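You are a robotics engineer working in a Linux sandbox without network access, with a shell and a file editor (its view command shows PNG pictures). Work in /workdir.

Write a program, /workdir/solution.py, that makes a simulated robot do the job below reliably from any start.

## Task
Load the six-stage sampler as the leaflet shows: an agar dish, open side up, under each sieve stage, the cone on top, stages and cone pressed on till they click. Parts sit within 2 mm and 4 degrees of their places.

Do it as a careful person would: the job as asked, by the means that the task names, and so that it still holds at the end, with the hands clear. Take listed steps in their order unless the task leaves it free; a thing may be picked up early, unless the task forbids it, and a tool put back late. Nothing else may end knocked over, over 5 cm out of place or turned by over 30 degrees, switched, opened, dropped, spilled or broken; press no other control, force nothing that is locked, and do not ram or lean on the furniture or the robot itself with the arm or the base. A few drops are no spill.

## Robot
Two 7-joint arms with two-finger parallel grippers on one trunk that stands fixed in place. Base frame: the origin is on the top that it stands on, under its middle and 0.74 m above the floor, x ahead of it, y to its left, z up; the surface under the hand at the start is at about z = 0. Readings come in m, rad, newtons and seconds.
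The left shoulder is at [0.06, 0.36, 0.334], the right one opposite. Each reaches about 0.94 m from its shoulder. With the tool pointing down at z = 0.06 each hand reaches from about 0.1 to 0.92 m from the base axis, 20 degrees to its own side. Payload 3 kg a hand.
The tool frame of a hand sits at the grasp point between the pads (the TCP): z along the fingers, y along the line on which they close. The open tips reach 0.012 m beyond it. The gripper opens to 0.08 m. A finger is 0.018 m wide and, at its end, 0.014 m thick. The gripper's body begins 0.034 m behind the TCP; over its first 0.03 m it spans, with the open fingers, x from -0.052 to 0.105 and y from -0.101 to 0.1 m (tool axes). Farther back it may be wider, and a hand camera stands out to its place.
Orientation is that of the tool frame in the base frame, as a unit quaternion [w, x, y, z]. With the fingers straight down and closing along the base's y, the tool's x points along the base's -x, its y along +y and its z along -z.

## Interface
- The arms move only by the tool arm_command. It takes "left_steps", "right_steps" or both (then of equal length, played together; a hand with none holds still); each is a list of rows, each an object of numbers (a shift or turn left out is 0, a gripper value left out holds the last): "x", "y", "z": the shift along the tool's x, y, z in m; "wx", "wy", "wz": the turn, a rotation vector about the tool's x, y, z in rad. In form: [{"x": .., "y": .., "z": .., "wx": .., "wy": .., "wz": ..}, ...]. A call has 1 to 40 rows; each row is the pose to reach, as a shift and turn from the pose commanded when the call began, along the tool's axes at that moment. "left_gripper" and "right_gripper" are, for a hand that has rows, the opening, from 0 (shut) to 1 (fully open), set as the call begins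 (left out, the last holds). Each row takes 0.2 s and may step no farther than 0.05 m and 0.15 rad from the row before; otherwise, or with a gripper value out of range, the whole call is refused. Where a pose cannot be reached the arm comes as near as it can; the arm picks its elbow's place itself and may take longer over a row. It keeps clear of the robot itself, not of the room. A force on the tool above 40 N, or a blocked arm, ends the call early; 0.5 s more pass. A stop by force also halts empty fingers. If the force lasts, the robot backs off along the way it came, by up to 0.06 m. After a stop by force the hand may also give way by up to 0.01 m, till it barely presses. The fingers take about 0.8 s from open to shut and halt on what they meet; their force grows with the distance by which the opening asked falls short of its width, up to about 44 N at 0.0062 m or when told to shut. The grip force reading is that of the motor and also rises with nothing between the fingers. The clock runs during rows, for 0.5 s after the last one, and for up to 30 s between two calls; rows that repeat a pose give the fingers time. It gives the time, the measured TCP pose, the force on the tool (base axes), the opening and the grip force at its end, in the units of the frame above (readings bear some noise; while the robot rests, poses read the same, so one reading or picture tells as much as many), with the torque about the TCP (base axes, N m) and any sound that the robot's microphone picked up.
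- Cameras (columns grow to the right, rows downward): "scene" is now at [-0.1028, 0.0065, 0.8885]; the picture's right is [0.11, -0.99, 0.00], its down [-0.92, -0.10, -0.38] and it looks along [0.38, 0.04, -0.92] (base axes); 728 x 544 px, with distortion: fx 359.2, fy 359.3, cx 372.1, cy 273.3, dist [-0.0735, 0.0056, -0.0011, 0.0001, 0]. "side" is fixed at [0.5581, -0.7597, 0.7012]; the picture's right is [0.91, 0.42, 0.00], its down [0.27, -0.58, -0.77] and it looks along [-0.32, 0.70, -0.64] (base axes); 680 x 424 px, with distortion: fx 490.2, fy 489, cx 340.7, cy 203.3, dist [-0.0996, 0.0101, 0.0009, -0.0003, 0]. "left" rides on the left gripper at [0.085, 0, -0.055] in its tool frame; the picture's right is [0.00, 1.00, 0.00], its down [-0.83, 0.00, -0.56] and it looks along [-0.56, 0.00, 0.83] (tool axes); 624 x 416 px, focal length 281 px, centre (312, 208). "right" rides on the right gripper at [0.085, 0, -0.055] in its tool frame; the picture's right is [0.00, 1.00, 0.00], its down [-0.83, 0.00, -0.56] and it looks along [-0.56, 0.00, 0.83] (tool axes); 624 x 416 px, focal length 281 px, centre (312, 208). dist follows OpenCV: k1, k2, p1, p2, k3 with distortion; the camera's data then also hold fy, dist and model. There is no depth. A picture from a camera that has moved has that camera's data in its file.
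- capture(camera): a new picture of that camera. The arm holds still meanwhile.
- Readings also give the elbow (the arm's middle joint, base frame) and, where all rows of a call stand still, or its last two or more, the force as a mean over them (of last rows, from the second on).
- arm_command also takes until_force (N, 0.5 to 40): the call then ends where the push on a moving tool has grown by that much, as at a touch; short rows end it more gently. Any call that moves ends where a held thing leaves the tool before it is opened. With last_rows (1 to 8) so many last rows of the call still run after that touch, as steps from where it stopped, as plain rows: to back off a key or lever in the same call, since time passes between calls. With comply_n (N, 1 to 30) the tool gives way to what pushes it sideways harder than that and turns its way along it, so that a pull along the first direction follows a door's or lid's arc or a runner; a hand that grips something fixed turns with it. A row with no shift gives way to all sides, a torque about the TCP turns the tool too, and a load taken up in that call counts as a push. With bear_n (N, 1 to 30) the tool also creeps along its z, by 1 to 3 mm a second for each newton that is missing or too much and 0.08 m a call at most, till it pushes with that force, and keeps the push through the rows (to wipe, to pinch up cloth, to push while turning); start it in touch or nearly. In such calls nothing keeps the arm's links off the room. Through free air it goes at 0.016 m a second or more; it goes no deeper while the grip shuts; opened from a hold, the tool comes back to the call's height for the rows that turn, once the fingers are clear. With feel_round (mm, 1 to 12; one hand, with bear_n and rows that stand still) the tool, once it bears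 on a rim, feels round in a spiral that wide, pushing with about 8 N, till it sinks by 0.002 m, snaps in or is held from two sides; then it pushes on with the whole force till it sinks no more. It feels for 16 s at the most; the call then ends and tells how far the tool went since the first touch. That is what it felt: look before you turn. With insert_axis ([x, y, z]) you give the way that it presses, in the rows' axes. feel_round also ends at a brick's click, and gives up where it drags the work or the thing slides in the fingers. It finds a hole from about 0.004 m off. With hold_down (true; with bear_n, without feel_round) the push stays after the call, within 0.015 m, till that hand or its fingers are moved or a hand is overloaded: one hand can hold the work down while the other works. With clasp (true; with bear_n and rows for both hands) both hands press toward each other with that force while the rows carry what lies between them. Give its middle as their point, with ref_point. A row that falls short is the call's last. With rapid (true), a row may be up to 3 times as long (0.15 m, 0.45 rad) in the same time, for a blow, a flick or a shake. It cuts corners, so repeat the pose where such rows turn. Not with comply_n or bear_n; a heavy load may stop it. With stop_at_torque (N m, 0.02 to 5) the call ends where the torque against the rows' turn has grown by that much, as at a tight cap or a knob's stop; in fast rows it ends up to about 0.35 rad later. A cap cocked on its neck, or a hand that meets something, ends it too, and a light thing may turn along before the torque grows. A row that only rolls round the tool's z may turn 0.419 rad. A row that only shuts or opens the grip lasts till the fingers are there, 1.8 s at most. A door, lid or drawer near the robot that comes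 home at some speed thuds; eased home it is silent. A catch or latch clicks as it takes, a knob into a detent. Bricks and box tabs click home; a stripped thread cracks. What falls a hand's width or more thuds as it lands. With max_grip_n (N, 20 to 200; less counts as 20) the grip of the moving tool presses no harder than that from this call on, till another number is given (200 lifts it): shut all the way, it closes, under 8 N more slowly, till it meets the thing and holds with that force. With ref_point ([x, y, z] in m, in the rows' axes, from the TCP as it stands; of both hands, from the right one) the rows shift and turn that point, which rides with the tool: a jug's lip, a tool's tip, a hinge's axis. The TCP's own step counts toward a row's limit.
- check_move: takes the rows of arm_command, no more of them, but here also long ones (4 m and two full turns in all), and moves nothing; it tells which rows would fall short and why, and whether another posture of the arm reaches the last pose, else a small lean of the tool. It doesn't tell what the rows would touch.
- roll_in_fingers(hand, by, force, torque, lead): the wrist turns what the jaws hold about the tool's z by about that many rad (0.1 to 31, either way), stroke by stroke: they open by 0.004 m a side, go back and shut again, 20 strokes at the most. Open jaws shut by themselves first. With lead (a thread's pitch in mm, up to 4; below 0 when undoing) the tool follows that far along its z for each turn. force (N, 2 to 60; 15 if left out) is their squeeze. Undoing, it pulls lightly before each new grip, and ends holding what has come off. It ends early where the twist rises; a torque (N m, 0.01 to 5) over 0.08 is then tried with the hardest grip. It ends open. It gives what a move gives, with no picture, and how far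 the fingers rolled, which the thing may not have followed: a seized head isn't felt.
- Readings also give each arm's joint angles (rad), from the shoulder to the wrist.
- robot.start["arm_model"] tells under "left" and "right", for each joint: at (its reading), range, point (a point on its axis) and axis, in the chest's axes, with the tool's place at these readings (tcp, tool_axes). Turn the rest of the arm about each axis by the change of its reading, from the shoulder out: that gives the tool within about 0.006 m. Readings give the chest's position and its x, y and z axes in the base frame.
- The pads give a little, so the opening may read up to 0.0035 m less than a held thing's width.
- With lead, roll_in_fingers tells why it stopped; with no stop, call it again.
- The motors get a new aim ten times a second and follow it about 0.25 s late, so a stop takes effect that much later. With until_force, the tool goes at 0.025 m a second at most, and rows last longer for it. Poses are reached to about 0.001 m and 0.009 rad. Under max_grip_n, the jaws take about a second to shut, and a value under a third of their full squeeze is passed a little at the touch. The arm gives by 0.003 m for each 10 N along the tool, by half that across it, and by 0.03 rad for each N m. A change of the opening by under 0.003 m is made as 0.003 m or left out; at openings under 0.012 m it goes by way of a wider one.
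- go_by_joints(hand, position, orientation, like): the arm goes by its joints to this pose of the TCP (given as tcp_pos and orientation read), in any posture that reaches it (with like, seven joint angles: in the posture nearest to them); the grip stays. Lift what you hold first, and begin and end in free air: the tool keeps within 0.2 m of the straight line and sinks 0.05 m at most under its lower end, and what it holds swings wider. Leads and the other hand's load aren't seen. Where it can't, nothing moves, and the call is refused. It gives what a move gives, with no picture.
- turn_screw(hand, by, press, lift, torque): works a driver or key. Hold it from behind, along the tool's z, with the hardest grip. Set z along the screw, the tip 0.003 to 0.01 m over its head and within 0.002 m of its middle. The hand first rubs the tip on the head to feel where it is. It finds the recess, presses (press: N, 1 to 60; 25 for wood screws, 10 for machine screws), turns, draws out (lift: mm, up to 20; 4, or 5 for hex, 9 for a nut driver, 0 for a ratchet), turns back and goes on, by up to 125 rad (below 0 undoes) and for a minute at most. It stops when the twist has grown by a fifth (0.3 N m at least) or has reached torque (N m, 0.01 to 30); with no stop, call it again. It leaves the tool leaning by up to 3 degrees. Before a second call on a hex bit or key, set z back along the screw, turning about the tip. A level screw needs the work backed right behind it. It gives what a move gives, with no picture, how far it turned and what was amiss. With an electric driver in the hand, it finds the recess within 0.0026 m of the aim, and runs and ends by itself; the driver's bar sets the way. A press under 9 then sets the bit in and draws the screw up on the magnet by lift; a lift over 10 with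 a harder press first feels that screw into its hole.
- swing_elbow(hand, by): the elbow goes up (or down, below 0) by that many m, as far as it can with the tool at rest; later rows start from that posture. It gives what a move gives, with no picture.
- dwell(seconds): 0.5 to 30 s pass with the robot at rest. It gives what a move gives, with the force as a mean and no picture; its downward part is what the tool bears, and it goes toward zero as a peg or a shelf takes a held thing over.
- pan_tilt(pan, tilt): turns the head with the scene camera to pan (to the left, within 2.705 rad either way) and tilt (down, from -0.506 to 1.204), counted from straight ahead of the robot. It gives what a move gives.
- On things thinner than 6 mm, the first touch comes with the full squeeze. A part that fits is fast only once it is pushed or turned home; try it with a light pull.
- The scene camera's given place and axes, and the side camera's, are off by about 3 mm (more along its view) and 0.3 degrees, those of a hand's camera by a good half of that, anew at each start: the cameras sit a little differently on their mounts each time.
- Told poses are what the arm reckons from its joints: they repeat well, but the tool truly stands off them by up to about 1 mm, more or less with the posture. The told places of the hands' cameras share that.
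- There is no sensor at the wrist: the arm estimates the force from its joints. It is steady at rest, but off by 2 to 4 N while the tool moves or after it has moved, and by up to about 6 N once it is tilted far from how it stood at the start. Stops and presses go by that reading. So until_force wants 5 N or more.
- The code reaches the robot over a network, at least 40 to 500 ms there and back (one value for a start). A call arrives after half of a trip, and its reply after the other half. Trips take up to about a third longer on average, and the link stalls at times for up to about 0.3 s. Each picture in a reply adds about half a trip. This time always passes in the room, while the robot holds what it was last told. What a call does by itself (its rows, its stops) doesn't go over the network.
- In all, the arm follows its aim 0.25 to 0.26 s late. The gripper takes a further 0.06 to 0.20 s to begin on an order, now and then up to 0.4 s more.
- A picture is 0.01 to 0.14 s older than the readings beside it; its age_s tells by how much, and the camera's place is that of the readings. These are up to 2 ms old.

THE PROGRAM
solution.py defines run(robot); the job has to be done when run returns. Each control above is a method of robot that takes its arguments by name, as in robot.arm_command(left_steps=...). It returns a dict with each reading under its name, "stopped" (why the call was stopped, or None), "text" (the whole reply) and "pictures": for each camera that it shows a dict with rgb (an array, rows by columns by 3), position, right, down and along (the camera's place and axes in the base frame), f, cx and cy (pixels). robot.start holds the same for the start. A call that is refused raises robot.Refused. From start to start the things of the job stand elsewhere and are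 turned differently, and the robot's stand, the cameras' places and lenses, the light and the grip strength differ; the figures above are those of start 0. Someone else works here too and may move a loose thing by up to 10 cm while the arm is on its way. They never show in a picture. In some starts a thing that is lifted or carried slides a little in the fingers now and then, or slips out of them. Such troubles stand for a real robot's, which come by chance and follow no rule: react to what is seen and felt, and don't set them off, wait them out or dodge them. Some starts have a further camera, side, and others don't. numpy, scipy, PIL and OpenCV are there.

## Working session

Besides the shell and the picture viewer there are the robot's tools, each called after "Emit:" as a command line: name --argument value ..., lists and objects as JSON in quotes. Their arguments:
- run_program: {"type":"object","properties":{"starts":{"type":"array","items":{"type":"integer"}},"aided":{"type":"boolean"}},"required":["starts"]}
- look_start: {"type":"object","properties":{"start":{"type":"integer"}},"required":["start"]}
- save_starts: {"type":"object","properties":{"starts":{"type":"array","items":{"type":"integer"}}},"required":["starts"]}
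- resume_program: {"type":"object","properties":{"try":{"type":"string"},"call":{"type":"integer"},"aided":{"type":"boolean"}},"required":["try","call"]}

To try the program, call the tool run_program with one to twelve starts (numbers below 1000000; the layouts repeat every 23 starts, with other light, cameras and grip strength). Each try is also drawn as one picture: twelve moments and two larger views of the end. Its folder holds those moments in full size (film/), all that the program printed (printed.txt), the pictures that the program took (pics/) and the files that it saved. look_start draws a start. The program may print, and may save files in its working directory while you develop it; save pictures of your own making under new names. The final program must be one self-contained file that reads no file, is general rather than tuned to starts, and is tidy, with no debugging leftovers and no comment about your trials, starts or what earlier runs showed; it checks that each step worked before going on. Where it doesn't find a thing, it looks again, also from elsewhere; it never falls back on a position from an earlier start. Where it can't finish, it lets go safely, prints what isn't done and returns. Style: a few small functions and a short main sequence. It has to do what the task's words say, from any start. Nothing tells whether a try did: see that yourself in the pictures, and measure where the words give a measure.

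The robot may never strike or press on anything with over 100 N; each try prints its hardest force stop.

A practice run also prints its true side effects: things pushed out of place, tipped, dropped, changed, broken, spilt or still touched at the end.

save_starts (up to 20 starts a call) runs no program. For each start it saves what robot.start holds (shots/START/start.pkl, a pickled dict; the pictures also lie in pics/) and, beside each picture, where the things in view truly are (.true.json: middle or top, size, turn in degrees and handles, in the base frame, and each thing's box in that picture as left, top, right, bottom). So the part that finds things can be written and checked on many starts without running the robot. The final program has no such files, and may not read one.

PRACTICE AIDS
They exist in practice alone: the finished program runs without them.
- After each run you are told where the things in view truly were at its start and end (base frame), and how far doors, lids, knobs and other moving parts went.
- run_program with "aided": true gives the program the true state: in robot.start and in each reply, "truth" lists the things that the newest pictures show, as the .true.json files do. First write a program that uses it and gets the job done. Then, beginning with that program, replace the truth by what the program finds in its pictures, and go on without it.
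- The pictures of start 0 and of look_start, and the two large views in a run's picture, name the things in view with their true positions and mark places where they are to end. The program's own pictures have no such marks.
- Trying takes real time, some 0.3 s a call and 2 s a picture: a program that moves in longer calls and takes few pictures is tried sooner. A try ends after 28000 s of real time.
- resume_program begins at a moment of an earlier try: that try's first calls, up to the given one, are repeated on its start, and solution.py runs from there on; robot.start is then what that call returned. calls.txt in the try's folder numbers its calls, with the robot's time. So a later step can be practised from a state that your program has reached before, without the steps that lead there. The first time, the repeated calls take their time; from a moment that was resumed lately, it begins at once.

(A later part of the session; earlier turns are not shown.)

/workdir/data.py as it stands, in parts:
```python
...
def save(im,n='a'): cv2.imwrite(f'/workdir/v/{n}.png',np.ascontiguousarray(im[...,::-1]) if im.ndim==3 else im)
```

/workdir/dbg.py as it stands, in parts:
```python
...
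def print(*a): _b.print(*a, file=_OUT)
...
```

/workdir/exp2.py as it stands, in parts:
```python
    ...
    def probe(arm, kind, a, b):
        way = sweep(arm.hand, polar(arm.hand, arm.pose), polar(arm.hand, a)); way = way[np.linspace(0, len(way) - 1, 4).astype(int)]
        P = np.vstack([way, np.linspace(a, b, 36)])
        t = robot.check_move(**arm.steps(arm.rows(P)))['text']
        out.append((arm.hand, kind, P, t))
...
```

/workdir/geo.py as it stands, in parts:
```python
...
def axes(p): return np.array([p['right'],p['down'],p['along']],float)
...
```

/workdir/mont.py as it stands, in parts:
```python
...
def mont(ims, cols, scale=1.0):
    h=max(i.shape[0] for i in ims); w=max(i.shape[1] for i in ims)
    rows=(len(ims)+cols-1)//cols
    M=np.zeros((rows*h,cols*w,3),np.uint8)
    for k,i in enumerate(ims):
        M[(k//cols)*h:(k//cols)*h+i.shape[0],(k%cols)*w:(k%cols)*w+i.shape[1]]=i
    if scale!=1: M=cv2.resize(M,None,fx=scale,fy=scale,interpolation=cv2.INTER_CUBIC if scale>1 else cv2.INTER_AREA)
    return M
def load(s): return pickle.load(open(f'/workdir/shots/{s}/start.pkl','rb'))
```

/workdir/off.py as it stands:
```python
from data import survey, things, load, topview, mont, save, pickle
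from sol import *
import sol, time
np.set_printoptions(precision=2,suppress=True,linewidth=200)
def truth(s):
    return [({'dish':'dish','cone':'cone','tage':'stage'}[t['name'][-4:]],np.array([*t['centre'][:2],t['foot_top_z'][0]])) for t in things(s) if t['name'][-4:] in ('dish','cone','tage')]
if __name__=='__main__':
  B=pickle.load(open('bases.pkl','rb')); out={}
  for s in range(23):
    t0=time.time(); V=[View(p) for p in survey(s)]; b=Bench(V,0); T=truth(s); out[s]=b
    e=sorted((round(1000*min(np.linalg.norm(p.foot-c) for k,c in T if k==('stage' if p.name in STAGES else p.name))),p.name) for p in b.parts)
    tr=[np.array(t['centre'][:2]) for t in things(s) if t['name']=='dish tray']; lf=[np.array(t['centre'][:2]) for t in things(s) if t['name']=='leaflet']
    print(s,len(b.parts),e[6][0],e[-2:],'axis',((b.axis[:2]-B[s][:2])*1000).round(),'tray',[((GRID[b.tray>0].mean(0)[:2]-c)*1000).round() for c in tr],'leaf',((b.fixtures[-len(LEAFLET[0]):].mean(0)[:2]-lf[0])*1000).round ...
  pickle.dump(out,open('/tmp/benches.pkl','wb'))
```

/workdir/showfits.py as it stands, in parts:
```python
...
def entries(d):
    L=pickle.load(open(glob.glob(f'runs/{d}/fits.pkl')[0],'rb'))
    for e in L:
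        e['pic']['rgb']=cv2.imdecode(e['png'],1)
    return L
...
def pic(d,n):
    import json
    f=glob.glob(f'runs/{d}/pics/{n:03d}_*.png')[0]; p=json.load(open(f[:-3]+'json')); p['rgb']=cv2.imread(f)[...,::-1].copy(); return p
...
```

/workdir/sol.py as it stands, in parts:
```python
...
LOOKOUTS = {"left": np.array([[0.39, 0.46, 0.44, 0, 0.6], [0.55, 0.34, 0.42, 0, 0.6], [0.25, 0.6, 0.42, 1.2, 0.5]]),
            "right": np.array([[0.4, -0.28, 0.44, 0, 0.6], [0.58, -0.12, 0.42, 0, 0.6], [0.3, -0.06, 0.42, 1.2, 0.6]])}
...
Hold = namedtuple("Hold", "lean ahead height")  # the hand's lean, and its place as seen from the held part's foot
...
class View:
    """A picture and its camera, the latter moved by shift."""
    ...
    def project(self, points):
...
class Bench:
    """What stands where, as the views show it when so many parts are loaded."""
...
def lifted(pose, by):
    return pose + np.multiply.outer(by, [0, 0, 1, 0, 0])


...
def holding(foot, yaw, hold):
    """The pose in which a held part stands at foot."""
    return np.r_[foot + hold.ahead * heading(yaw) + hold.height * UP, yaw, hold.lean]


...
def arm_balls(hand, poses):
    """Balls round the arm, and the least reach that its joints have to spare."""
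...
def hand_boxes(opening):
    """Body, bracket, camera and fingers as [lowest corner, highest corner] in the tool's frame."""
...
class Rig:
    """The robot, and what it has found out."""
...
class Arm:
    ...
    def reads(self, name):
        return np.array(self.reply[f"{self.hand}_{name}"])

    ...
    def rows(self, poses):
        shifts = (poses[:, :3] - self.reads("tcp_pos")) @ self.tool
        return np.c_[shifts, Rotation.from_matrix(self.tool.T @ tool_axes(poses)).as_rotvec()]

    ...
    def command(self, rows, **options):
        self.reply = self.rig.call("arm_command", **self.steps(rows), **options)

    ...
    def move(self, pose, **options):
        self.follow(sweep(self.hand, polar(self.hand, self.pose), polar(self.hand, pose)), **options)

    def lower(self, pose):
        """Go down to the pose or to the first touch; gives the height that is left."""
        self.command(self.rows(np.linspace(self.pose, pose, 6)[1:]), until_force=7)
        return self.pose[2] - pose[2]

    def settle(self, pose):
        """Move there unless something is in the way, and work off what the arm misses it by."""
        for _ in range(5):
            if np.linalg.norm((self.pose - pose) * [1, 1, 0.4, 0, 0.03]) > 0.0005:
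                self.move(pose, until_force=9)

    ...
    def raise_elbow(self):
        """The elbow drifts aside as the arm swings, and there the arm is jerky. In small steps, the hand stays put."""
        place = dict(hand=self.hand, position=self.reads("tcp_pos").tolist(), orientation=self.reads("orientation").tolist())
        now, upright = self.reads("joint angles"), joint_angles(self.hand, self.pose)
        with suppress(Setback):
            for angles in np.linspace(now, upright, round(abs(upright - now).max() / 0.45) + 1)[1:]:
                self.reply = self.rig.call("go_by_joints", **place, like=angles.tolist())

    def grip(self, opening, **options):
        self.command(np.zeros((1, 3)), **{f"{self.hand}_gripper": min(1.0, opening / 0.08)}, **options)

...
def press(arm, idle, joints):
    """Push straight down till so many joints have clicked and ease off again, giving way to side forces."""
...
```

```bash
cd /workdir; grep -n "6[12][0-9]\.[0-9]* .*twist\|!! \|force on the tool p\|fit pick" runs/019_start5/log.txt | tail -n 45 | cut -c1-170 | grep -v "fit pick" ; grep -n "  c" runs/019_start5/log.txt | tail -n 16 | cut -c1-150; echo; grep "check" runs/019_start2/log.txt | cut -c9-130 | sort | uniq -c | sort -rn | head; grep "purple.*twist" runs/019_start2/log.txt
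```

```text
130:plan_move green [245.57 615.61   0.  ] left twist -0.00 lean 0.3 to [303.  192.1 106. ]
198:plan_move dish [619.63 -29.08   0.  ] left twist -1.50 lean -0.3 to [303.  192.1 154. ]
199:  c425 t550.3 left [564.  -65.9  97.2] F[0.6 5.6 0.5] o0.0446 q3 0.276 row 29 (left hand): the force on the tool passed its limit at 40 N (the re | 
201:Another try with the dish part: the left arm did not arrive (stopped in row 29 (left hand): the force on the tool passed its limit at 40 N (the readings are from afte
237:plan_move dish [620.03 -29.44   0.  ] left twist -1.50 lean -0.3 to [303.  192.1 154. ]
238:  c450 t617.4 left [557.6 -67.   99.4] F[ 2.5  1.2 -0.7] o0.0418 q3 0.099 row 29 (left hand): the force on the tool passed its limit at 43 N (the re | 
239:Another try with the dish part: the left arm did not arrive (stopped in row 29 (left hand): the force on the tool passed its limit at 43 N (the readings are from afte
276:plan_move dish [619.74 -29.65   0.  ] left twist -1.50 lean -0.3 to [303.  192.1 154. ]
277:  c476 t685.5 left [555.8 -69.4  99.8] F[-0.3  2.8  2.1] o0.0403 q3 0.253 row 29 (left hand): the force on the tool passed its limit at 66 N (the re | 
278:Another try with the dish part: the left arm did not arrive (stopped in row 29 (left hand): the force on the tool passed its limit at 66 N (the readings are from afte
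315:plan_move dish [620.3  -29.48   0.  ] left twist -1.50 lean -0.3 to [303.  192.1 154. ]
318:  c509 t759.3 left [594.1 -63.7  88.2] F[ 2.6  4.  -3.2] o0.0509 q3 0.431 row 4 (left hand): the force on the tool passed its limit at 47 N (the rea | 
344:plan_move dish [619.76 -28.88   0.  ] left twist -1.50 lean -0.3 to [303.  192.1 154. ]
347:  c540 t827.3 left [594.8 -63.7  88.8] F[ 2.5  3.4 -1.6] o0.0508 q3 0.468 row 4 (left hand): the force on the tool passed its limit at 57 N (the rea | 
384:plan_move dish [619.79 -29.41   0.  ] left twist -1.50 lean -0.3 to [303.  192.1 154. ]
385:  c564 t893.8 left [559.9 -69.4 100.1] F[0.7 1.3 0.9] o0.0448 q3 0.312 row 29 (left hand): the force on the tool passed its limit at 46 N (the re | 
386:Another try with the dish part: the left arm did not arrive (stopped in row 29 (left hand): the force on the tool passed its limit at 46 N (the readings are from afte
422:plan_move dish [619.65 -29.08   0.  ] right twist 0.90 lean 0.45 to [303.54 192.38 154.  ]
450:plan_move dish [619.98 -28.86   0.  ] left twist -1.50 lean -0.3 to [303.  192.1 154. ]
479:plan_move dish [620.15 -28.93   0.  ] left twist -1.50 lean -0.3 to [303.  192.1 154. ]
482:  c654 t1088.7 left [596.  -63.6  88.6] F[ 3.6  3.3 -2.5] o0.0508 q3 0.438 row 4 (left hand): the force on the tool passed its limit at 48 N (the rea | 
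519:plan_move dish [620.2  -29.31   0.  ] left twist -1.50 lean -0.3 to [303.  192.1 154. ]
558:plan_move dish [620.17 -29.76   0.  ] left twist -1.50 lean -0.3 to [303.  192.1 154. ]
597:plan_move dish [620.18 -29.27   0.  ] left twist -1.50 lean -0.3 to [303.  192.1 154. ]
600:  c741 t1309.5 left [587.2 -71.8 105.4] F[ 1.7 -2.6 -1. ] o0.0508 q3 0.321 row 5 (left hand): the force on the tool passed its limit at 118 N (the re | 
637:plan_move dish [619.72 -29.69   0.  ] left twist -1.50 lean -0.3 to [303.  192.1 154. ]
638:  c765 t1374.6 left [560.4 -69.1  99.9] F[ 1.6  3.1 -0.7] o0.0416 q3 0.182 row 29 (left hand): the force on the tool passed its limit at 60 N (the re | 
639:Another try with the dish part: the left arm did not arrive (stopped in row 29 (left hand): the force on the tool passed its limit at 60 N (the readings are from afte
676:plan_move dish [619.69 -30.32   0.  ] left twist -1.50 lean -0.3 to [303.  192.1 154. ]
277:  c476 t685.5 left [555.8 -69.4  99.8] F[-0.3  2.8  2.1] o0.0403 q3 0.253 row 29 (left hand): the force on the tool passed its limit at 66 N (the 
317:  c505 t755.3 left [621.5 -28.2  28.5] F[ 2.   1.6 -1.6] o0.045 q3 0.394 row 2 (left hand): the force on the tool changed by as much as was asked;
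318:  c509 t759.3 left [594.1 -63.7  88.2] F[ 2.6  4.  -3.2] o0.0509 q3 0.431 row 4 (left hand): the force on the tool passed its limit at 47 N (the r
346:  c536 t823.5 left [621.  -28.6  28.5] F[ 1.6  2.1 -1.8] o0.045 q3 0.433 row 2 (left hand): the force on the tool changed by as much as was asked;
347:  c540 t827.3 left [594.8 -63.7  88.8] F[ 2.5  3.4 -1.6] o0.0508 q3 0.468 row 4 (left hand): the force on the tool passed its limit at 57 N (the r
385:  c564 t893.8 left [559.9 -69.4 100.1] F[0.7 1.3 0.9] o0.0448 q3 0.312 row 29 (left hand): the force on the tool passed its limit at 46 N (the re 
424:  c592 t958.4 right [621.7 -26.4  34.5] F[-3.6  1.3  1.5] o0.0446 q3 0.243 row 2 (right hand): the force on the tool changed by as much as was ask
452:  c620 t1016.7 left [620.9 -27.9  28.6] F[ 1.3  0.4 -0.1] o0.0448 q3 0.312 row 2 (left hand): the force on the tool changed by as much as was aske
481:  c650 t1084.8 left [621.5 -28.5  28.1] F[ 2.2  0.4 -2.3] o0.0448 q3 0.401 row 2 (left hand): the force on the tool changed by as much as was aske
482:  c654 t1088.7 left [596.  -63.6  88.6] F[ 3.6  3.3 -2.5] o0.0508 q3 0.438 row 4 (left hand): the force on the tool passed its limit at 48 N (the 
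521:  c681 t1161.0 left [620.8 -27.7  28.3] F[ 1.1 -0.2 -2.3] o0.0448 q3 0.442 row 2 (left hand): the force on the tool changed by as much as was aske
560:  c709 t1234.2 left [622.  -28.5  28.5] F[ 3.4  0.3 -1. ] o0.0448 q3 0.374 row 2 (left hand): the force on the tool changed by as much as was aske
599:  c737 t1305.4 left [621.3 -28.5  28.4] F[ 3.7  1.3 -1.7] o0.0446 q3 0.302 row 2 (left hand): the force on the tool changed by as much as was aske
600:  c741 t1309.5 left [587.2 -71.8 105.4] F[ 1.7 -2.6 -1. ] o0.0508 q3 0.321 row 5 (left hand): the force on the tool passed its limit at 118 N (the
638:  c765 t1374.6 left [560.4 -69.1  99.9] F[ 1.6  3.1 -0.7] o0.0416 q3 0.182 row 29 (left hand): the force on the tool passed its limit at 60 N (the
678:  c794 t1444.6 left [621.2 -27.8  28.3] F[ 2.8  0.1 -1.4] o0.0446 q3 0.431 row 2 (left hand): the force on the tool changed by as much as was aske

     71 left hand would fall short: row 17, 18, 19 (row 17: the arm would meet the robot's body; short by 0.015 m and 0.07 rad; no
     58 right hand would fall short: row 25, 26 (row 25: the arm would meet the robot's body; short by 0.012 m and 0.035 rad; no c
     42 right hand would fall short: row 25, 26 (row 25: the arm would meet the robot's body; short by 0.016 m and 0.035 rad; no c
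     30 left hand would fall short: row 17, 18, 19 (row 17: the arm would meet the robot's body; short by 0.003 m and 0.017 rad; n
     16 right hand would fall short: row 25, 26 (row 25: the arm would meet the robot's body; short by 0.014 m and 0.035 rad; no c
     10 left hand would fall short: row 17, 18, 19 (row 17: the arm would meet the robot's body; short by 0.018 m and 0.07 rad; no
      3 right hand would fall short: row 22, 23, 24, 25, 26, 27, 28, 29 (row 22: the arm would meet the other arm; short by 0.0 m 
      3 right hand would fall short: row 21, 22, 23, 24, 25, 26, 27, 28, 29 (row 21: the arm would meet the other arm; short by 0.
      2 right hand would fall short: row 22, 23, 24, 25, 26, 27, 28, 29, 30 (row 22: the arm would meet the other arm; short by 0.
      2 right hand would fall short: row 18, 19, 20, 21, 22, 23, 24, 25, 26, 27, 28 (row 18: the arm would meet the other arm; sho
```

```bash
cd /workdir && grep -n "snap\|pop" runs/019_start22/log.txt | cut -c1-150; grep -c pop runs/019_start*/log.txt; grep -B3 -A6 SLID runs/019_start22/log.txt | cut -c1-150
```

```text
53:  c143 t163.2 right [186.1  21.4  52. ] F[-3.9 -4.4 18.5] o0.0548 q3 0.15  | snap
76:  c206 t246.1 left [186.9  20.2  77.9] F[-3.1  5.5 23.7] o0.0542 q3 0.044  | snap
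98:  c277 t334.2 left [186.7  20.5 100.6] F[-0.8  3.5 15.5] o0.0544 q3 0.079  | snap
117:  c341 t415.1 left [186.4  20.9 125.9] F[-2.3  2.6 13.5] o0.0544 q3 0.047  | snap, pop
118:  c342 t416.5 left [186.5  21.2 125.6] F[-2.3  2.9 18.1] o0.0544 q3 0.047  | snap
144:  c415 t517.2 left [187.   20.3 149.1] F[-3.3  2.  22.9] o0.0546 q3 0.068  | snap
167:  c489 t613.0 right [186.2  21.  171.2] F[-1.4 -2.3 18.2] o0.0548 q3 0.035  | snap
180:  c529 t661.8 left [187.6  18.7 228.5] F[-2.2  1.  14.7] o0.024 q3 0.161  | pop
181:  c530 t663.2 left [187.1  18.5 228.4] F[-0.6  1.  18.1] o0.024 q3 0.161  | snap
182:  c531 t664.6 left [187.4  19.1 227.3] F[-1.9  2.3 22.5] o0.024 q3 0.161  | snap, pop
runs/019_start0/log.txt:3
runs/019_start11/log.txt:0
runs/019_start2/log.txt:0
runs/019_start22/log.txt:3
runs/019_start5/log.txt:1
runs/019_start6/log.txt:3
  j195 t232.8 [ 1.18  0.29  0.03  2.25 -0.01  1.42  0.01] 
  fit seen_hold pic196 d[-0.32  0.87  0.26] turn 1.6 sc 1.36 true-fit [ 0.39 -1.02  0.13] tilt 0
  fit seen_hold pic196 d[-1.49  3.97  2.95] turn 11.7 sc 1.50 true-fit [ 1.55 -4.13 -2.57] tilt 0
seen_hold SLID [-11.88   0.61  -2.01]
  c202 t240.6 left [187.1  19.6  79.7] F[-1.2 -0.7  2.1] o0.0542 q3 0.042 row 5 (left hand): the force on the tool changed by as much as was asked;  |
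  c203 t242.0 left [187.2  19.4  79.5] F[-2.   1.8  8.4] o0.0542 q3 0.042  | 
  c204 t243.4 left [187.2  19.5  79.1] F[-2.6  3.  12.1] o0.0542 q3 0.042  | 
  c205 t244.8 left [187.2  19.6  78.6] F[-3.   1.8 17.7] o0.0542 q3 0.042  | 
  c206 t246.1 left [186.9  20.2  77.9] F[-3.1  5.5 23.7] o0.0542 q3 0.044  | snap
  c207 t247.1 left [186.9  20.2  77.9] F[-3.2  5.6 23.6] o0.0542 q3 0.044  | 
```

```bash
cd /workdir && sed -n 176,215p runs/019_start22/log.txt | cut -c1-90; grep "snap\|pop" runs/019_start{0,6}/log.txt -h| cut -c1-100;  ls runs/019_start5/pics | tail -n 12; ls runs/019_start5/film; sed -n 597,599p runs/019_start5/log.txt | cut -c1-150
```

```text
  j523 t654.1 [ 1.06  0.03  0.15  2.15 -0.    1.77  0.  ] 
  fit seen_hold pic524 d[ 0.34 -0.92 -0.49] turn 0.0 sc 1.16 true-fit [-0.07  0.16 -0.15] 
  fit seen_hold pic524 d[ 1.32 -3.52 -0.87] turn 3.0 sc 1.18 true-fit [-1.05  2.77  0.24] 
  c528 t660.4 left [187.4  18.8 229. ] F[-1.8 -0.8  6.8] o0.024 q3 0.159  | 
  c529 t661.8 left [187.6  18.7 228.5] F[-2.2  1.  14.7] o0.024 q3 0.161  | pop
  c530 t663.2 left [187.1  18.5 228.4] F[-0.6  1.  18.1] o0.024 q3 0.161  | snap
  c531 t664.6 left [187.4  19.1 227.3] F[-1.9  2.3 22.5] o0.024 q3 0.161  | snap, pop
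  c532 t665.9 left [187.4  19.  226.8] F[-2.   2.6 27.7] o0.024 q3 0.161  | 
  c533 t667.3 left [187.2  18.9 226.4] F[-0.5  2.8 27.1] o0.0242 q3 0.161  | 
  c534 t668.7 left [187.4  19.4 225.4] F[-1.3  0.  27.5] o0.024 q3 0.161  | 
  c535 t670.1 left [187.1  19.3 225.2] F[ 0.3  0.9 31.4] o0.024 q3 0.161  | 
  c536 t671.1 left [187.1  19.3 225.2] F[ 0.2  0.9 31.3] o0.024 q3 0.161  | 
  c537 t672.5 left [187.1  19.4 225.2] F[ 0.  -0.5 24.9] o0.024 q3 0.161  | 
  c538 t673.9 left [187.3  19.7 225.2] F[-1.3 -2.6 18. ] o0.024 q3 0.161  | 
  c539 t675.3 left [187.2  19.6 225.2] F[-0.4 -2.1 12. ] o0.024 q3 0.162  | 
  c543 t680.1 left [187.1  19.8 225.2] F[-0.8 -0.9  1.9] o0.024 q3 0.162  | 
  c544 t681.5 left [187.1  19.9 225.2] F[-0.8 -1.4 11.4] o0.024 q3 0.162  | 
  c545 t682.9 left [187.2  19.7 225.2] F[-1.7  0.3 18.4] o0.024 q3 0.162  | 
  c546 t684.2 left [187.3  19.7 225.1] F[-1.9 -0.1 24.4] o0.024 q3 0.162  | 
  c547 t685.6 left [187.   19.6 225.1] F[-0.3  0.5 27.5] o0.024 q3 0.164  | 
  c548 t687.0 left [187.3  19.5 225.1] F[-2.1  1.  31.3] o0.024 q3 0.162  | 
  c549 t688.0 left [187.3  19.5 225.1] F[-2.1  1.  31. ] o0.024 q3 0.162  | 
  c550 t689.4 left [187.   19.6 225.1] F[-0.5  0.6 28. ] o0.024 q3 0.164  | 
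  c551 t690.8 left [187.2  19.8 225.1] F[-1.2 -1.  21. ] o0.024 q3 0.164  | 
  c552 t692.2 left [187.   20.3 225.1] F[-0.7 -2.6 14.2] o0.024 q3 0.164  | 
  c553 t693.6 left [187.1  20.7 225.2] F[ 0.2 -3.1  7.9] o0.0238 q3 0.164  | 
  c557 t698.2 left [186.4  21.9 224.6] F[-0.9 -1.2  1.8] o0.0242 q3 0.164  | 
  c558 t699.6 left [186.5  21.7 224.6] F[-1.6  0.1  8.7] o0.0242 q3 0.164  | 
  c559 t701.0 left [186.6  21.4 224.6] F[-2.2  2.  15.9] o0.0242 q3 0.166  | 
  c560 t702.3 left [186.6  21.5 224.5] F[-2.7  1.2 21.7] o0.0242 q3 0.166  | 
  c561 t703.7 left [186.7  21.3 224.5] F[-3.4  2.9 28.9] o0.0242 q3 0.166  | 
  c562 t705.1 left [186.4  21.4 224.5] F[-1.4  1.7 30.8] o0.0242 q3 0.166  | 
  c563 t706.1 left [186.4  21.4 224.5] F[-1.4  1.6 30.7] o0.0242 q3 0.166  | 
  c564 t707.5 left [186.3  21.6 224.5] F[-0.5  0.2 23.9] o0.0242 q3 0.166  | 
  c565 t708.9 left [186.2  21.8 224.5] F[ 0.3 -1.4 17.2] o0.0242 q3 0.166  | 
  c566 t710.3 left [186.4  22.  224.5] F[-1.  -3.2 10.5] o0.0242 q3 0.166  | 
  c567 t711.7 left [186.4  21.9 224.5] F[-0.9 -2.3  7.8] o0.0242 q3 0.166  | 
  c571 t716.0 left [186.2  22.8 224.7] F[-0.9 -1.5  2.1] o0.0244 q3 0.168  | 
  c572 t717.4 left [186.2  22.6 224.6] F[-1.5 -0.1  8.8] o0.0244 q3 0.168  | 
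  c573 t718.8 left [186.3  22.3 224.6] F[-2.1  1.7 15.9] o0.0244 q3 0.168  | 
  c175 t245.3 left [224.8  -3.8  52.8] F[-5.8  3.8 17.4] o0.0545 q3 0.058  | snap
  c273 t387.8 left [225.2  -5.1  84.6] F[-3.3  5.7 16.6] o0.0539 q3 0.044  | snap
  c334 t480.4 left [224.1  -3.4 101.5] F[-3.9  5.  16.6] o0.0539 q3 0.597  | snap, pop
  c335 t481.9 left [224.   -3.4 101.5] F[-1.4  6.5 22.4] o0.0539 q3 0.597  | snap
  c444 t631.4 right [223.4  -3.7 122.1] F[-1.  -3.7 19.2] o0.055 q3 0.072  | snap, pop
  c445 t632.9 right [223.4  -3.7 122.1] F[-1.6 -3.9 24.3] o0.055 q3 0.073  | snap
  c510 t732.0 left [224.8  -4.7 149.6] F[-2.   6.4 20.6] o0.0539 q3 0.054  | snap
  c568 t817.9 left [224.3  -4.1 172.7] F[ 0.3  4.8 22.1] o0.0546 q3 0.054  | snap
  c645 t921.6 left [223.6  -3.4 225. ] F[ 0.1  1.9 11.6] o0.0244 q3 0.04  | snap, pop
  c646 t923.2 left [223.8  -3.5 225. ] F[-0.8  3.8 16.7] o0.0244 q3 0.042  | snap
  c131 t208.7 left [287.1 116.4  53.4] F[-3.4  2.  18.9] o0.0538 q3 0.379  | snap
  c267 t399.0 left [286.6 116.7  78.1] F[-3.9  3.  19.9] o0.0544 q3 0.026  | snap
  c330 t501.4 left [286.  117.1 100.3] F[ 0.1  3.8 17.8] o0.0547 q3 0.023  | snap
  c400 t615.0 right [284.6 117.2 121.2] F[-1.1 -3.6 21.6] o0.0547 q3 0.054  | snap
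  c459 t712.5 left [287.  116.5 150.8] F[-4.3  0.5 10.7] o0.0541 q3 0.005  | pop
  c460 t714.3 left [286.2 117.  149.5] F[-3.8  3.1 13.4] o0.0541 q3 0.007  | snap, snap, pop
  c461 t716.1 left [286.2 117.  149.5] F[-3.5  3.1 16.3] o0.0541 q3 0.007  | snap
  c524 t823.4 right [284.9 118.  172.1] F[-0.8 -7.2 22.9] o0.0547 q3 0.058  | snap, pop
  c525 t825.2 right [285.  118.  172.1] F[-1.1 -5.2 24.4] o0.0547 q3 0.058  | snap
  c566 t892.3 left [286.1 116.3 223.8] F[-2.   3.3 19.7] o0.0246 q3 0.005  | snap
827_right.json
827_right.png
828_scene.json
828_scene.png
834_left.json
834_left.png
841_scene.json
841_scene.png
842_left.json
842_left.png
843_right.json
843_right.png
00_0s.png
01_72s.png
02_182s.png
03_319s.png
04_495s.png
05_627s.png
06_837s.png
07_985s.png
08_1121s.png
09_1244s.png
10_1384s.png
11_1454s.png
plan_move dish [620.18 -29.27   0.  ] left twist -1.50 lean -0.3 to [303.  192.1 154. ]
  fit pick pic735 d[ 0.55 -0.04  0.  ] turn 0.0 sc 1.85 true-fit [0.27 1.31 0.  ] tilt 0
  c737 t1305.4 left [621.3 -28.5  28.4] F[ 3.7  1.3 -1.7] o0.0446 q3 0.302 row 2 (left hand): the force on the tool changed by as much as was asked;  
```

```bash
cd /workdir && sed -n '527,529p;539,541p' runs/019_start22/calls.txt | cut -c1-120; ls runs/019_start5/pics | grep png | head -5; cat > b5.py <<'E'
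from showfits import *
d='019_start5'
P=[pic(d,n) for n in (841,842,843)]
import glob
ns=sorted(int(f.split('/')[-1][:3]) for f in glob.glob(f'runs/{d}/pics/*.png')); ns=[n for n in ns if n>0][:3]
P=[pic(d,n) for n in ns]
b=Bench([View(p) for p in P]); print(b.axis*1000); sh=np.array([.3033,.1922,0])-b.axis
pump=b.sampler[1][0]+sh; print(pump.min(0)*1000,pump.max(0)*1000)
E=[e for e in entries(d) if e['who']=='pick']
Q=[P[1],P[2],E[-1]['pic'],E[-7]['pic']]
ims=[]
for p in Q:
    v=View(p); im=p['rgb'].copy()
    pts=np.vstack([q[q[:,2]==q[:,2].max()] for q in b.sampler[1]])+sh
    for u in v.project(pts): cv2.circle(im,tuple(np.int32(u).tolist()),0,(255,0,0),-1)
    ims.append(cv2.resize(im,(780,520)))
save(mont(ims,2))
E
python3 b5.py
```

```text
527 658.8 s arm_command
528 660.4 s arm_command
529 661.8 s arm_command
539 675.3 s arm_command
540 676.7 s arm_command
541 677.7 s arm_command
000_left.png
000_right.png
000_scene.png
000_side.png
007_left.png
[302. 190.   0.]
[ 544.36 -261.61    6.  ] [667.24 -93.54  86.  ]
```

View /workdir/v/a.png

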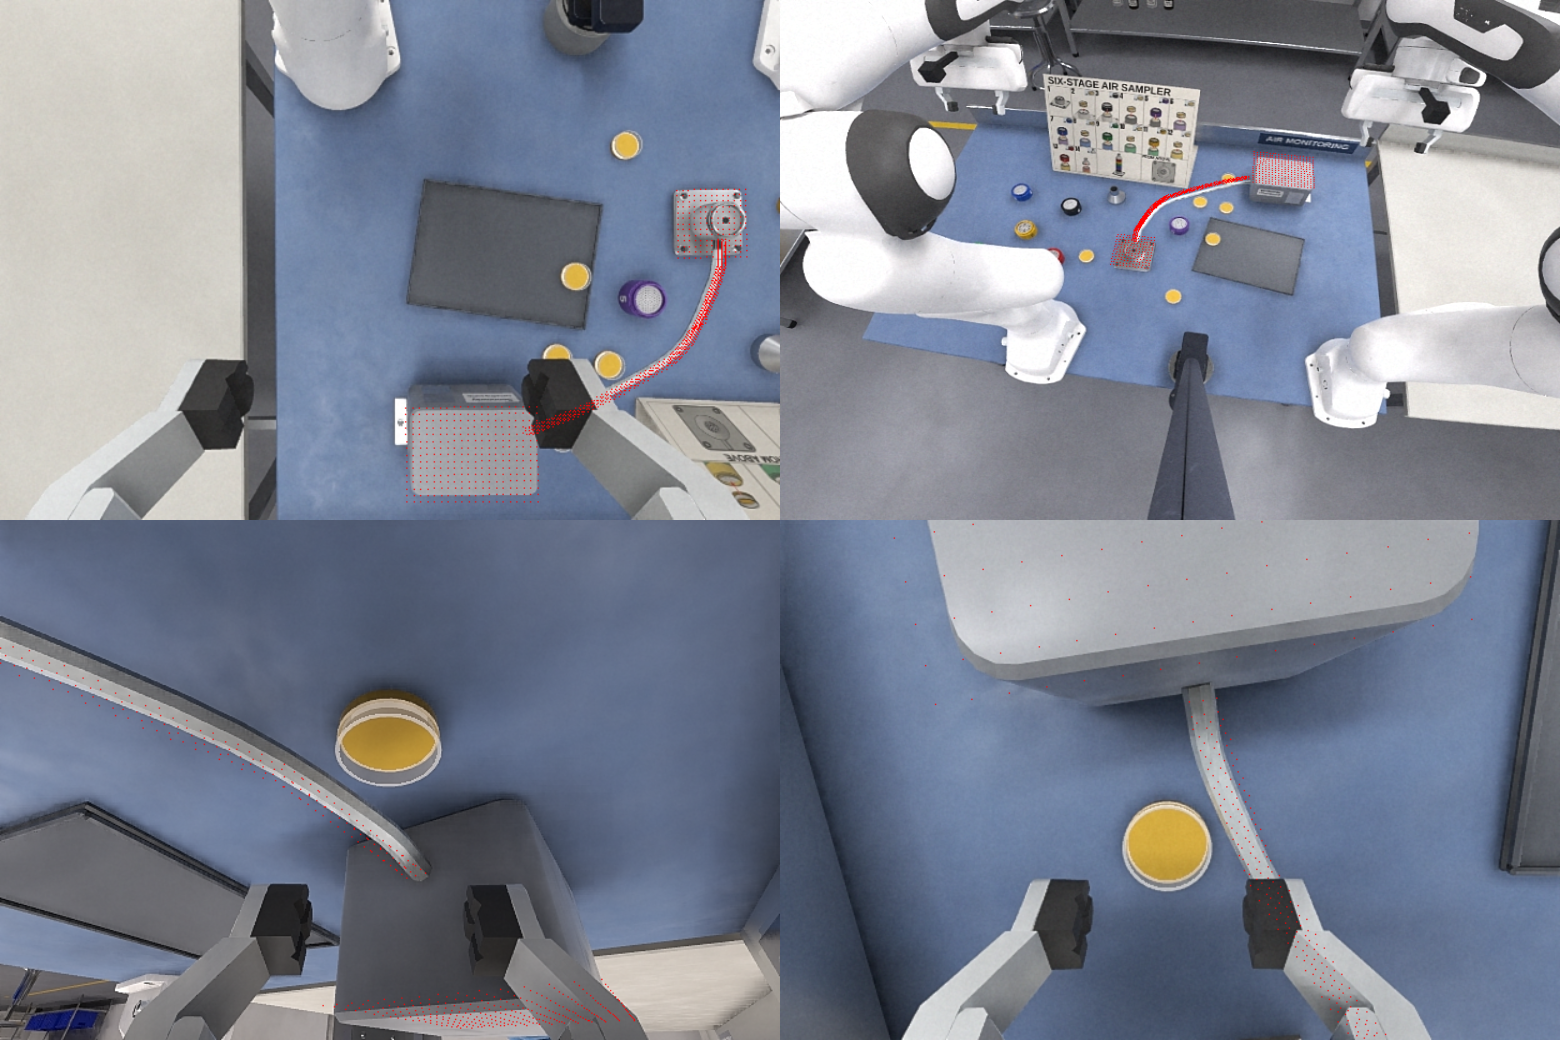

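```bash
cd /workdir && ls runs/018_start2/pics; cat > exp4.py <<'E'

import pickle
def run(robot):
    rig = Rig(robot); L, R = rig.arms; out = []
    for arm in rig.arms:
        arm.move(np.r_[arm.pose[0] - 0.03, arm.pose[1], 0.45, arm.pose[3:]])
        arm.move(LOOKOUTS[arm.hand][0]); arm.raise_elbow()
    R.grip(0.05)
    for pose in ([0.4, -0.42, 0.33, 0.4, 0.0], [0.4, -0.42, 0.33, 0.4, 0.9], [0.42, -0.46, 0.42, 2.0, 1.6], [0.42, -0.4, 0.3, -1.15, 0.0]):
        try: R.move(np.array(pose))
        except Setback as e: print(e)
        out.append((R.pose, R.tool, robot.capture(camera='side')['pictures']['side']))
    pickle.dump(out, open('probe.pkl', 'wb'))
E
cat sol.py exp4.py > solution.py
```

```text
000_left.json
000_left.png
000_right.json
000_right.png
000_scene.json
000_scene.png
000_side.json
000_side.png
```

Emit:
run_program --starts '[0]' --aided true

```text
start 0: the program ran to its end; ended at 25 s after 13 calls; force stops 0; side effects: none; picture: runs/020_start0/film.png
truly, at the start (base frame, m): small agar dish middle [0.448, -0.236, 0.007], turned 49.0 degrees; small agar dish middle [0.304, -0.222, 0.011], turned 42.0 degrees; small agar dish middle [0.353, -0.066, 0.007], turned 83.0 degrees; small agar dish middle [0.282, -0.089, 0.007], turned 124.0 degrees; small agar dish middle [0.419, -0.134, 0.007], turned 15.0 degrees; small agar dish middle [0.166, -0.45, 0.007], turned -10.0 degrees; sieve stage middle [0.387, 0.303, 0.015], turned -7.0 degrees; sieve stage middle [0.191, 0.393, 0.015], turned -44.0 degrees; sieve stage middle [0.291, 0.393, 0.015], turned -162.0 degrees; sieve stage middle [0.192, 0.147, 0.015], turned -74.0 degrees; sieve stage middle [0.007, 0.207, 0.015], turned 27.0 degrees; sieve stage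 middle [0.361, 0.169, 0.015], turned -158.0 degrees; inlet cone middle [0.351, 0.065, 0.026], turned -91.0 degrees; leaflet middle [0.584, 0.122, 0.133], turned -88.0 degrees; dish tray middle [0.312, -0.252, 0.005], turned -86.0 degrees
truly, at the end (base frame, m): small agar dish middle [0.448, -0.236, 0.007], turned 49.0 degrees; small agar dish middle [0.304, -0.222, 0.011], turned 42.0 degrees; small agar dish middle [0.353, -0.066, 0.007], turned 83.0 degrees; small agar dish middle [0.282, -0.089, 0.007], turned 124.0 degrees; small agar dish middle [0.419, -0.134, 0.007], turned 15.0 degrees; small agar dish middle [0.166, -0.45, 0.007], turned -10.0 degrees; sieve stage middle [0.387, 0.303, 0.015], turned -7.0 degrees; sieve stage middle [0.291, 0.393, 0.015], turned -162.0 degrees; sieve stage middle [0.192, 0.147, 0.015], turned -74.0 degrees; sieve stage middle [0.007, 0.207, 0.015], turned 27.0 degrees; sieve stage middle [0.361, 0.169, 0.015], turned -158.0 degrees; inlet cone middle [0.351, 0.065, 0.026], turned -91.0 degrees; dish tray middle [0.312, -0.252, 0.005], turned -86.0 degrees
```

```bash
cd /workdir && cat > b6.py <<'E'
from showfits import *
from itertools import product
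ims=[]
for pose,tool,p in pickle.load(open('runs/020_start0/probe.pkl','rb')):
    v=View(p); k=2.2; c=v.project(pose[:3]-0.1*tool[:,2]); M=np.array([[k,0,350-k*c[0]],[0,k,280-k*c[1]]]); im=cv2.warpAffine(p['rgb'],M,(700,560),flags=cv2.INTER_CUBIC)
    U=lambda X: tuple(np.int32(M[:,:2]@v.project(X)+M[:,2]).tolist())
    for lo,hi in hand_boxes(0.05):
        C=list(product((0,1),repeat=3))
        for a in C:
            for b in C:
                if sum(np.abs(np.subtract(a,b)))==1: cv2.line(im,U(pose[:3]+tool@np.where(a,hi,lo)),U(pose[:3]+tool@np.where(b,hi,lo)),(255,0,0),1)
    for m,r in arm_balls('right',pose[None])[0][:4]: cv2.circle(im,U(m[0]),int(k*p['f']*r/((m[0]-v.eye)@v.axes[2])),(0,200,0),1)
    ims.append(im)
save(mont(ims,2))
E
python3 b6.py
```

```text
(no output)
```

View /workdir/v/a.png

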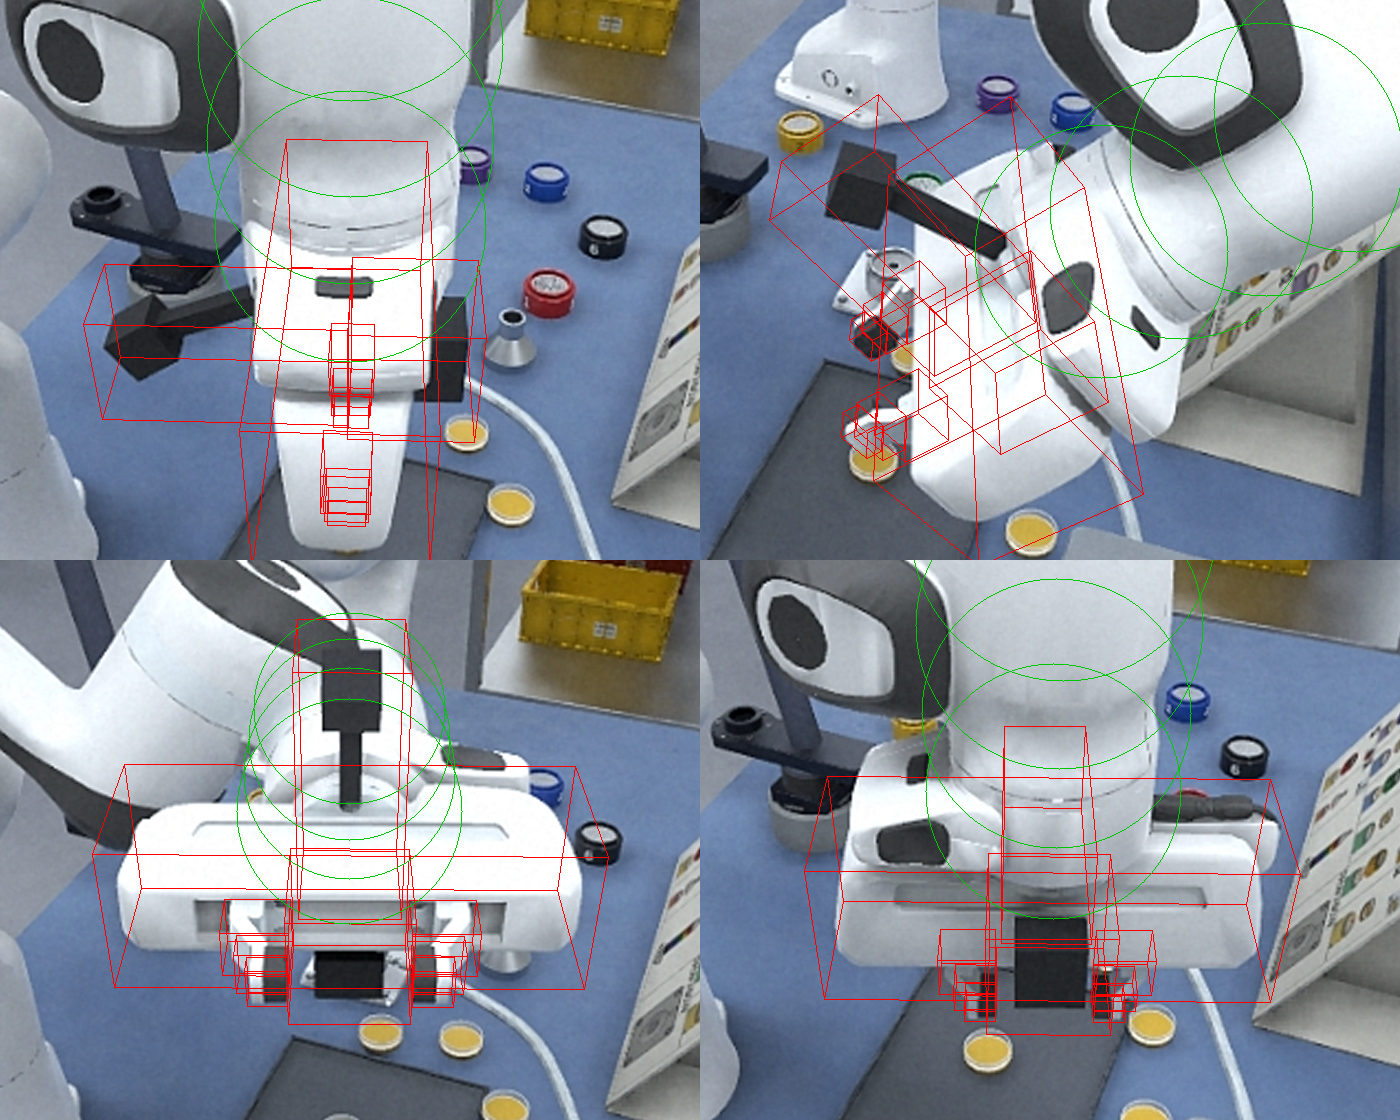

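```bash
cd /workdir && cat > exp5.py <<'E'

np.set_printoptions(precision=1, suppress=True, linewidth=200)
def run(robot):
    rig = Rig(robot); L, R = rig.arms
    def say(t): print(t, L.pose[:3] * 1000, L.reads('wrist_force'), L.reply.get('heard'), rig.clicks)
    p0 = L.pose
    for h in (0.002, 0.004, 0.008, 0.014):
        L.command(L.rows(np.linspace(L.pose, lifted(p0, h), 8)[1:]))
        for k in range(2): L.command(L.rows(np.linspace(L.pose, lifted(p0, h), 4)[1:]))
        say(f'up {h}'); idle = L.reads('wrist_force')
        L.lower(p0); press(L, idle, 1); say('pressed')
        if rig.clicks >= 1: break
E
cat sol.py exp5.py > solution.py
```

```text
(no output)
```

Emit:
resume_program --try "019_start22" --call 539 --aided true

```text
start 22: the program ran to its end; ended at 768 s after 67 calls; force stops 0; side effects: as cone is still touched; picture: runs/021_start22/film.png
truly, at the start (base frame, m): small agar dish middle [0.311, -0.048, 0.007], turned 123.0 degrees; small agar dish middle [0.25, -0.433, 0.007], turned 133.0 degrees; small agar dish middle [0.503, -0.081, 0.007], turned 89.0 degrees; small agar dish middle [0.377, 0.078, 0.007], turned -172.0 degrees; small agar dish middle [0.06, -0.084, 0.007], turned 117.0 degrees; small agar dish middle [0.312, -0.159, 0.011], turned -81.0 degrees; sieve stage middle [0.283, 0.115, 0.015], turned 19.0 degrees; sieve stage middle [0.215, 0.376, 0.015], turned 82.0 degrees; sieve stage middle [0.327, 0.203, 0.015], turned -172.0 degrees; sieve stage middle [0.37, 0.299, 0.015], turned -119.0 degrees; sieve stage middle [0.089, 0.119, 0.015], turned -160.0 degrees; sieve stage middle [0.22, 0.288, 0.015], turned -34.0 degrees; inlet cone middle [0.06, 0.224, 0.026], turned 30.0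 degrees; leaflet middle [0.544, 0.188, 0.133], turned -84.0 degrees; dish tray middle [0.268, -0.23, 0.005], turned -87.0 degrees
truly, at the end (base frame, m): small agar dish middle [0.186, 0.021, 0.041], turned 155.0 degrees; small agar dish middle [0.186, 0.022, 0.161], turned -137.0 degrees; small agar dish middle [0.186, 0.022, 0.137], turned 97.0 degrees; small agar dish middle [0.187, 0.022, 0.089], turned -129.0 degrees; small agar dish middle [0.187, 0.021, 0.065], turned 95.0 degrees; small agar dish middle [0.186, 0.022, 0.113], turned -5.0 degrees; sieve stage middle [0.186, 0.022, 0.049], turned 9.0 degrees; sieve stage middle [0.186, 0.022, 0.073], turned -18.0 degrees; sieve stage middle [0.186, 0.022, 0.097], turned 147.0 degrees; sieve stage middle [0.186, 0.022, 0.121], turned 173.0 degrees; sieve stage middle [0.186, 0.022, 0.145], turned -96.0 degrees; sieve stage middle [0.186, 0.022, 0.169], turned -84.0 degrees; inlet cone middle [0.186, 0.022, 0.204], turned 38.0 degrees; dish tray middle [0.268, -0.23, 0.005], turned -87.0 degrees; leaflet middle [0.544, 0.188, 0.133], turned -84.0 degrees
up 0.002 [187.   19.1 226.6] [-0.9 -0.1 -0.7] None 0
pressed [187.2  19.8 225.4] [ 0.  -1.6  0.8] None 0
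up 0.004 [187.2  19.7 228.8] [-0.7 -0.9 -2.8] None 0
pressed [187.3  19.9 225.5] [-0.3 -3.2 -2.4] None 0
up 0.008 [187.2  19.6 234. ] [-0.6 -1.5 -3. ] None 0
pressed [186.5  20.4 225.6] [-0.5 -2.3 -2.5] None 0
up 0.014 [186.4  19.1 239.6] [-0.4 -1.8 -3. ] None 0
pressed [186.3  20.5 225.4] [-1.  -2.4 -2.6] None 0
```

```bash
cd /workdir && cat > exp5.py <<'E'

np.set_printoptions(precision=1, suppress=True, linewidth=200)
def run(robot):
    rig = Rig(robot); L, R = rig.arms
    def say(t): print(t, L.pose[:3] * 1000, L.reads('wrist_force'), L.reply.get('heard'), rig.clicks)
    def truth():
        T = robot.capture(camera='scene')['truth']
        print(sorted((t['foot_top_z'][0], t['name'][-4], t['centre'][:2], t['tilt']) for t in T if t['name'][-4:] in ('tage', 'cone')))
        return T
    p0 = L.pose
    L.move(lifted(p0, 0.014)); say('up'); T = truth(); print([t for t in T if 'cone' in t['name']])
    L.move(lifted(p0, 0.05)); say('up'); idle = L.reads('wrist_force')
    L.settle(lifted(p0, 0.01))
    for k in range(14):
        L.command(np.outer([0.25, 0.5, 0.75, 1], [0, 0, -0.0015] @ L.tool)); say('')
        if L.reads('wrist_force')[2] > 27 or rig.clicks: break
    print(L.reply['text'][-300:])
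E
cat sol.py exp5.py > solution.py
```

```text
(no output)
```

Emit:
resume_program --try "019_start22" --call 539 --aided true

```text
start 22: the program ran to its end; ended at 695 s after 15 calls; force stops 0; side effects: as cone is still touched; picture: runs/022_start22/film.png
truly, at the start (base frame, m): small agar dish middle [0.311, -0.048, 0.007], turned 123.0 degrees; small agar dish middle [0.25, -0.433, 0.007], turned 133.0 degrees; small agar dish middle [0.503, -0.081, 0.007], turned 89.0 degrees; small agar dish middle [0.377, 0.078, 0.007], turned -172.0 degrees; small agar dish middle [0.06, -0.084, 0.007], turned 117.0 degrees; small agar dish middle [0.312, -0.159, 0.011], turned -81.0 degrees; sieve stage middle [0.283, 0.115, 0.015], turned 19.0 degrees; sieve stage middle [0.215, 0.376, 0.015], turned 82.0 degrees; sieve stage middle [0.327, 0.203, 0.015], turned -172.0 degrees; sieve stage middle [0.37, 0.299, 0.015], turned -119.0 degrees; sieve stage middle [0.089, 0.119, 0.015], turned -160.0 degrees; sieve stage middle [0.22, 0.288, 0.015], turned -34.0 degrees; inlet cone middle [0.06, 0.224, 0.026], turned 30.0 degrees; leaflet middle [0.544, 0.188, 0.133], turned -84.0 degrees; dish tray middle [0.268, -0.23, 0.005], turned -87.0 degrees
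truly, at the end (base frame, m): sieve stage middle [0.187, 0.022, 0.049], turned 8.0 degrees; sieve stage middle [0.187, 0.022, 0.073], turned -18.0 degrees; sieve stage middle [0.187, 0.021, 0.097], turned 147.0 degrees; sieve stage middle [0.187, 0.021, 0.121], turned 172.0 degrees; sieve stage middle [0.187, 0.021, 0.145], turned -97.0 degrees; sieve stage middle [0.187, 0.021, 0.169], turned -84.0 degrees; inlet cone middle [0.187, 0.02, 0.204], turned 38.0 degrees; dish tray middle [0.268, -0.23, 0.005], turned -87.0 degrees; leaflet middle [0.544, 0.188, 0.133], turned -84.0 degrees
up [186.6  22.4 235.1] [-0.8 -1.2 -3. ] None 0
[(0.034, 't', [0.186, 0.022], 0), (0.068, 't', [0.186, 0.023], 0), (0.092, 't', [0.186, 0.023], 0), (0.116, 't', [0.186, 0.023], 0), (0.14, 't', [0.186, 0.023], 0), (0.164, 't', [0.186, 0.024], 0), (0.188, 'c', [0.186, 0.024], 0)]
[{'name': 'inlet cone', 'centre': [0.186, 0.024, 0.214], 'size': [0.055, 0.055, 0.052], 'yaw': 38.0, 'tilt': 0, 'foot_top_z': [0.188, 0.24]}]
up [187.1  18.8 276.3] [-0.3 -1.3 -3.6] None 0
 [187.2  19.6 234. ] [-1.2 -1.5 -1.9] None 0
 [187.4  19.  232. ] [-1.  -1.6 -1.8] None 0
 [187.3  19.5 231.2] [-1.  -1.5 -1.8] None 0
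 [187.1  19.2 229.3] [-0.7 -1.3 -1.6] None 0
 [187.1  19.3 227.2] [-0.5 -0.6 -2.7] None 0
 [186.9  19.7 226.4] [ 0.2 -1.4 -2.8] None 0
 [187.6  19.3 226.5] [-0.8 -1.4  3.4] None 0
 [187.7  19.  226.4] [-0.8 -1.   6.6] None 0
 [188.   18.3 226.4] [-0.8 -0.8 13. ] None 0
 [188.2  18.  226.2] [-0.6 -1.1 15.9] None 0
 [188.1  18.3 225.4] [-2.1  1.1 17.9] pop, pop, pop, pop -4
 2.044, 0.101, 1.951, 0.178]
right_elbow: [0.0569, -0.3597, 0.661]
left joints allow a turn about the tool's z of: [3.665, -2.094]
chest position: [-0.0002, 0.0001, 0.3341]
chest axes: [[1.0, 0.0, 0.0001], [0.0, 1.0, 0.0], [-0.0001, 0.0, 1.0]]
head pan, tilt: [0.148, 1.152]
heard: pop, pop, pop, pop
```

```bash
cd /workdir && cat > exp5.py <<'E'

np.set_printoptions(precision=1, suppress=True, linewidth=200)
def run(robot):
    rig = Rig(robot); L, R = rig.arms
    def ramp(n=14, top=29):
        s = ''
        for k in range(n):
            F = L.reads('wrist_force') - idle
            L.command(np.outer([0.25, 0.5, 0.75, 1], np.r_[0.00013 * F[:2], -0.0015] @ L.tool)); F = L.reads('wrist_force') - idle
            if F[2] > 3: s += f" {L.pose[2]*1000:.1f}/{F[2]:.0f}" + (f"[{L.reply['heard']}]" if L.reply.get('heard') else '')
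            if F[2] > top: break
        L.command(np.outer(np.linspace(0.1, 1, 10), [0, 0, 0.004] @ L.tool))
        print(s, L.reply.get('heard'), rig.clicks)
    def truth():
        T = robot.capture(camera='scene')['truth']
        print(np.diff(sorted(t['foot_top_z'][0] for t in T if t['name'][-4:] in ('tage', 'cone')), prepend=0.01) * 1000 - 24)
    p0 = L.pose; s, c = np.sin(p0[4]), np.cos(p0[4])
    tips = holding(np.array([0.1868, 0.0208, 0.23]), p0[3], Hold(p0[4], 0.012 * s - 0.009 * c, 0.012 * c + 0.009 * s))
    for gripped in (1, 0, 0, 0):
        L.move(lifted(p0, 0.012)); idle = L.reads('wrist_force'); truth()
        L.settle(lifted(p0, 0.0015))
        if gripped: ramp(); continue
        L.grip(0.036); L.move(lifted(tips, 0.012)); L.grip(0.013); L.settle(lifted(tips, 0.006)); idle = L.reads('wrist_force'); ramp(18)
        L.move(lifted(tips, 0.012)); L.grip(0.036); L.settle(lifted(p0, 0.002)); L.grip(0); p0 = L.pose
    L.move(lifted(p0, 0.001)); print(L.reads('wrist_force'), rig.clicks)
E
cat sol.py exp5.py > solution.py
```

```text
(no output)
```

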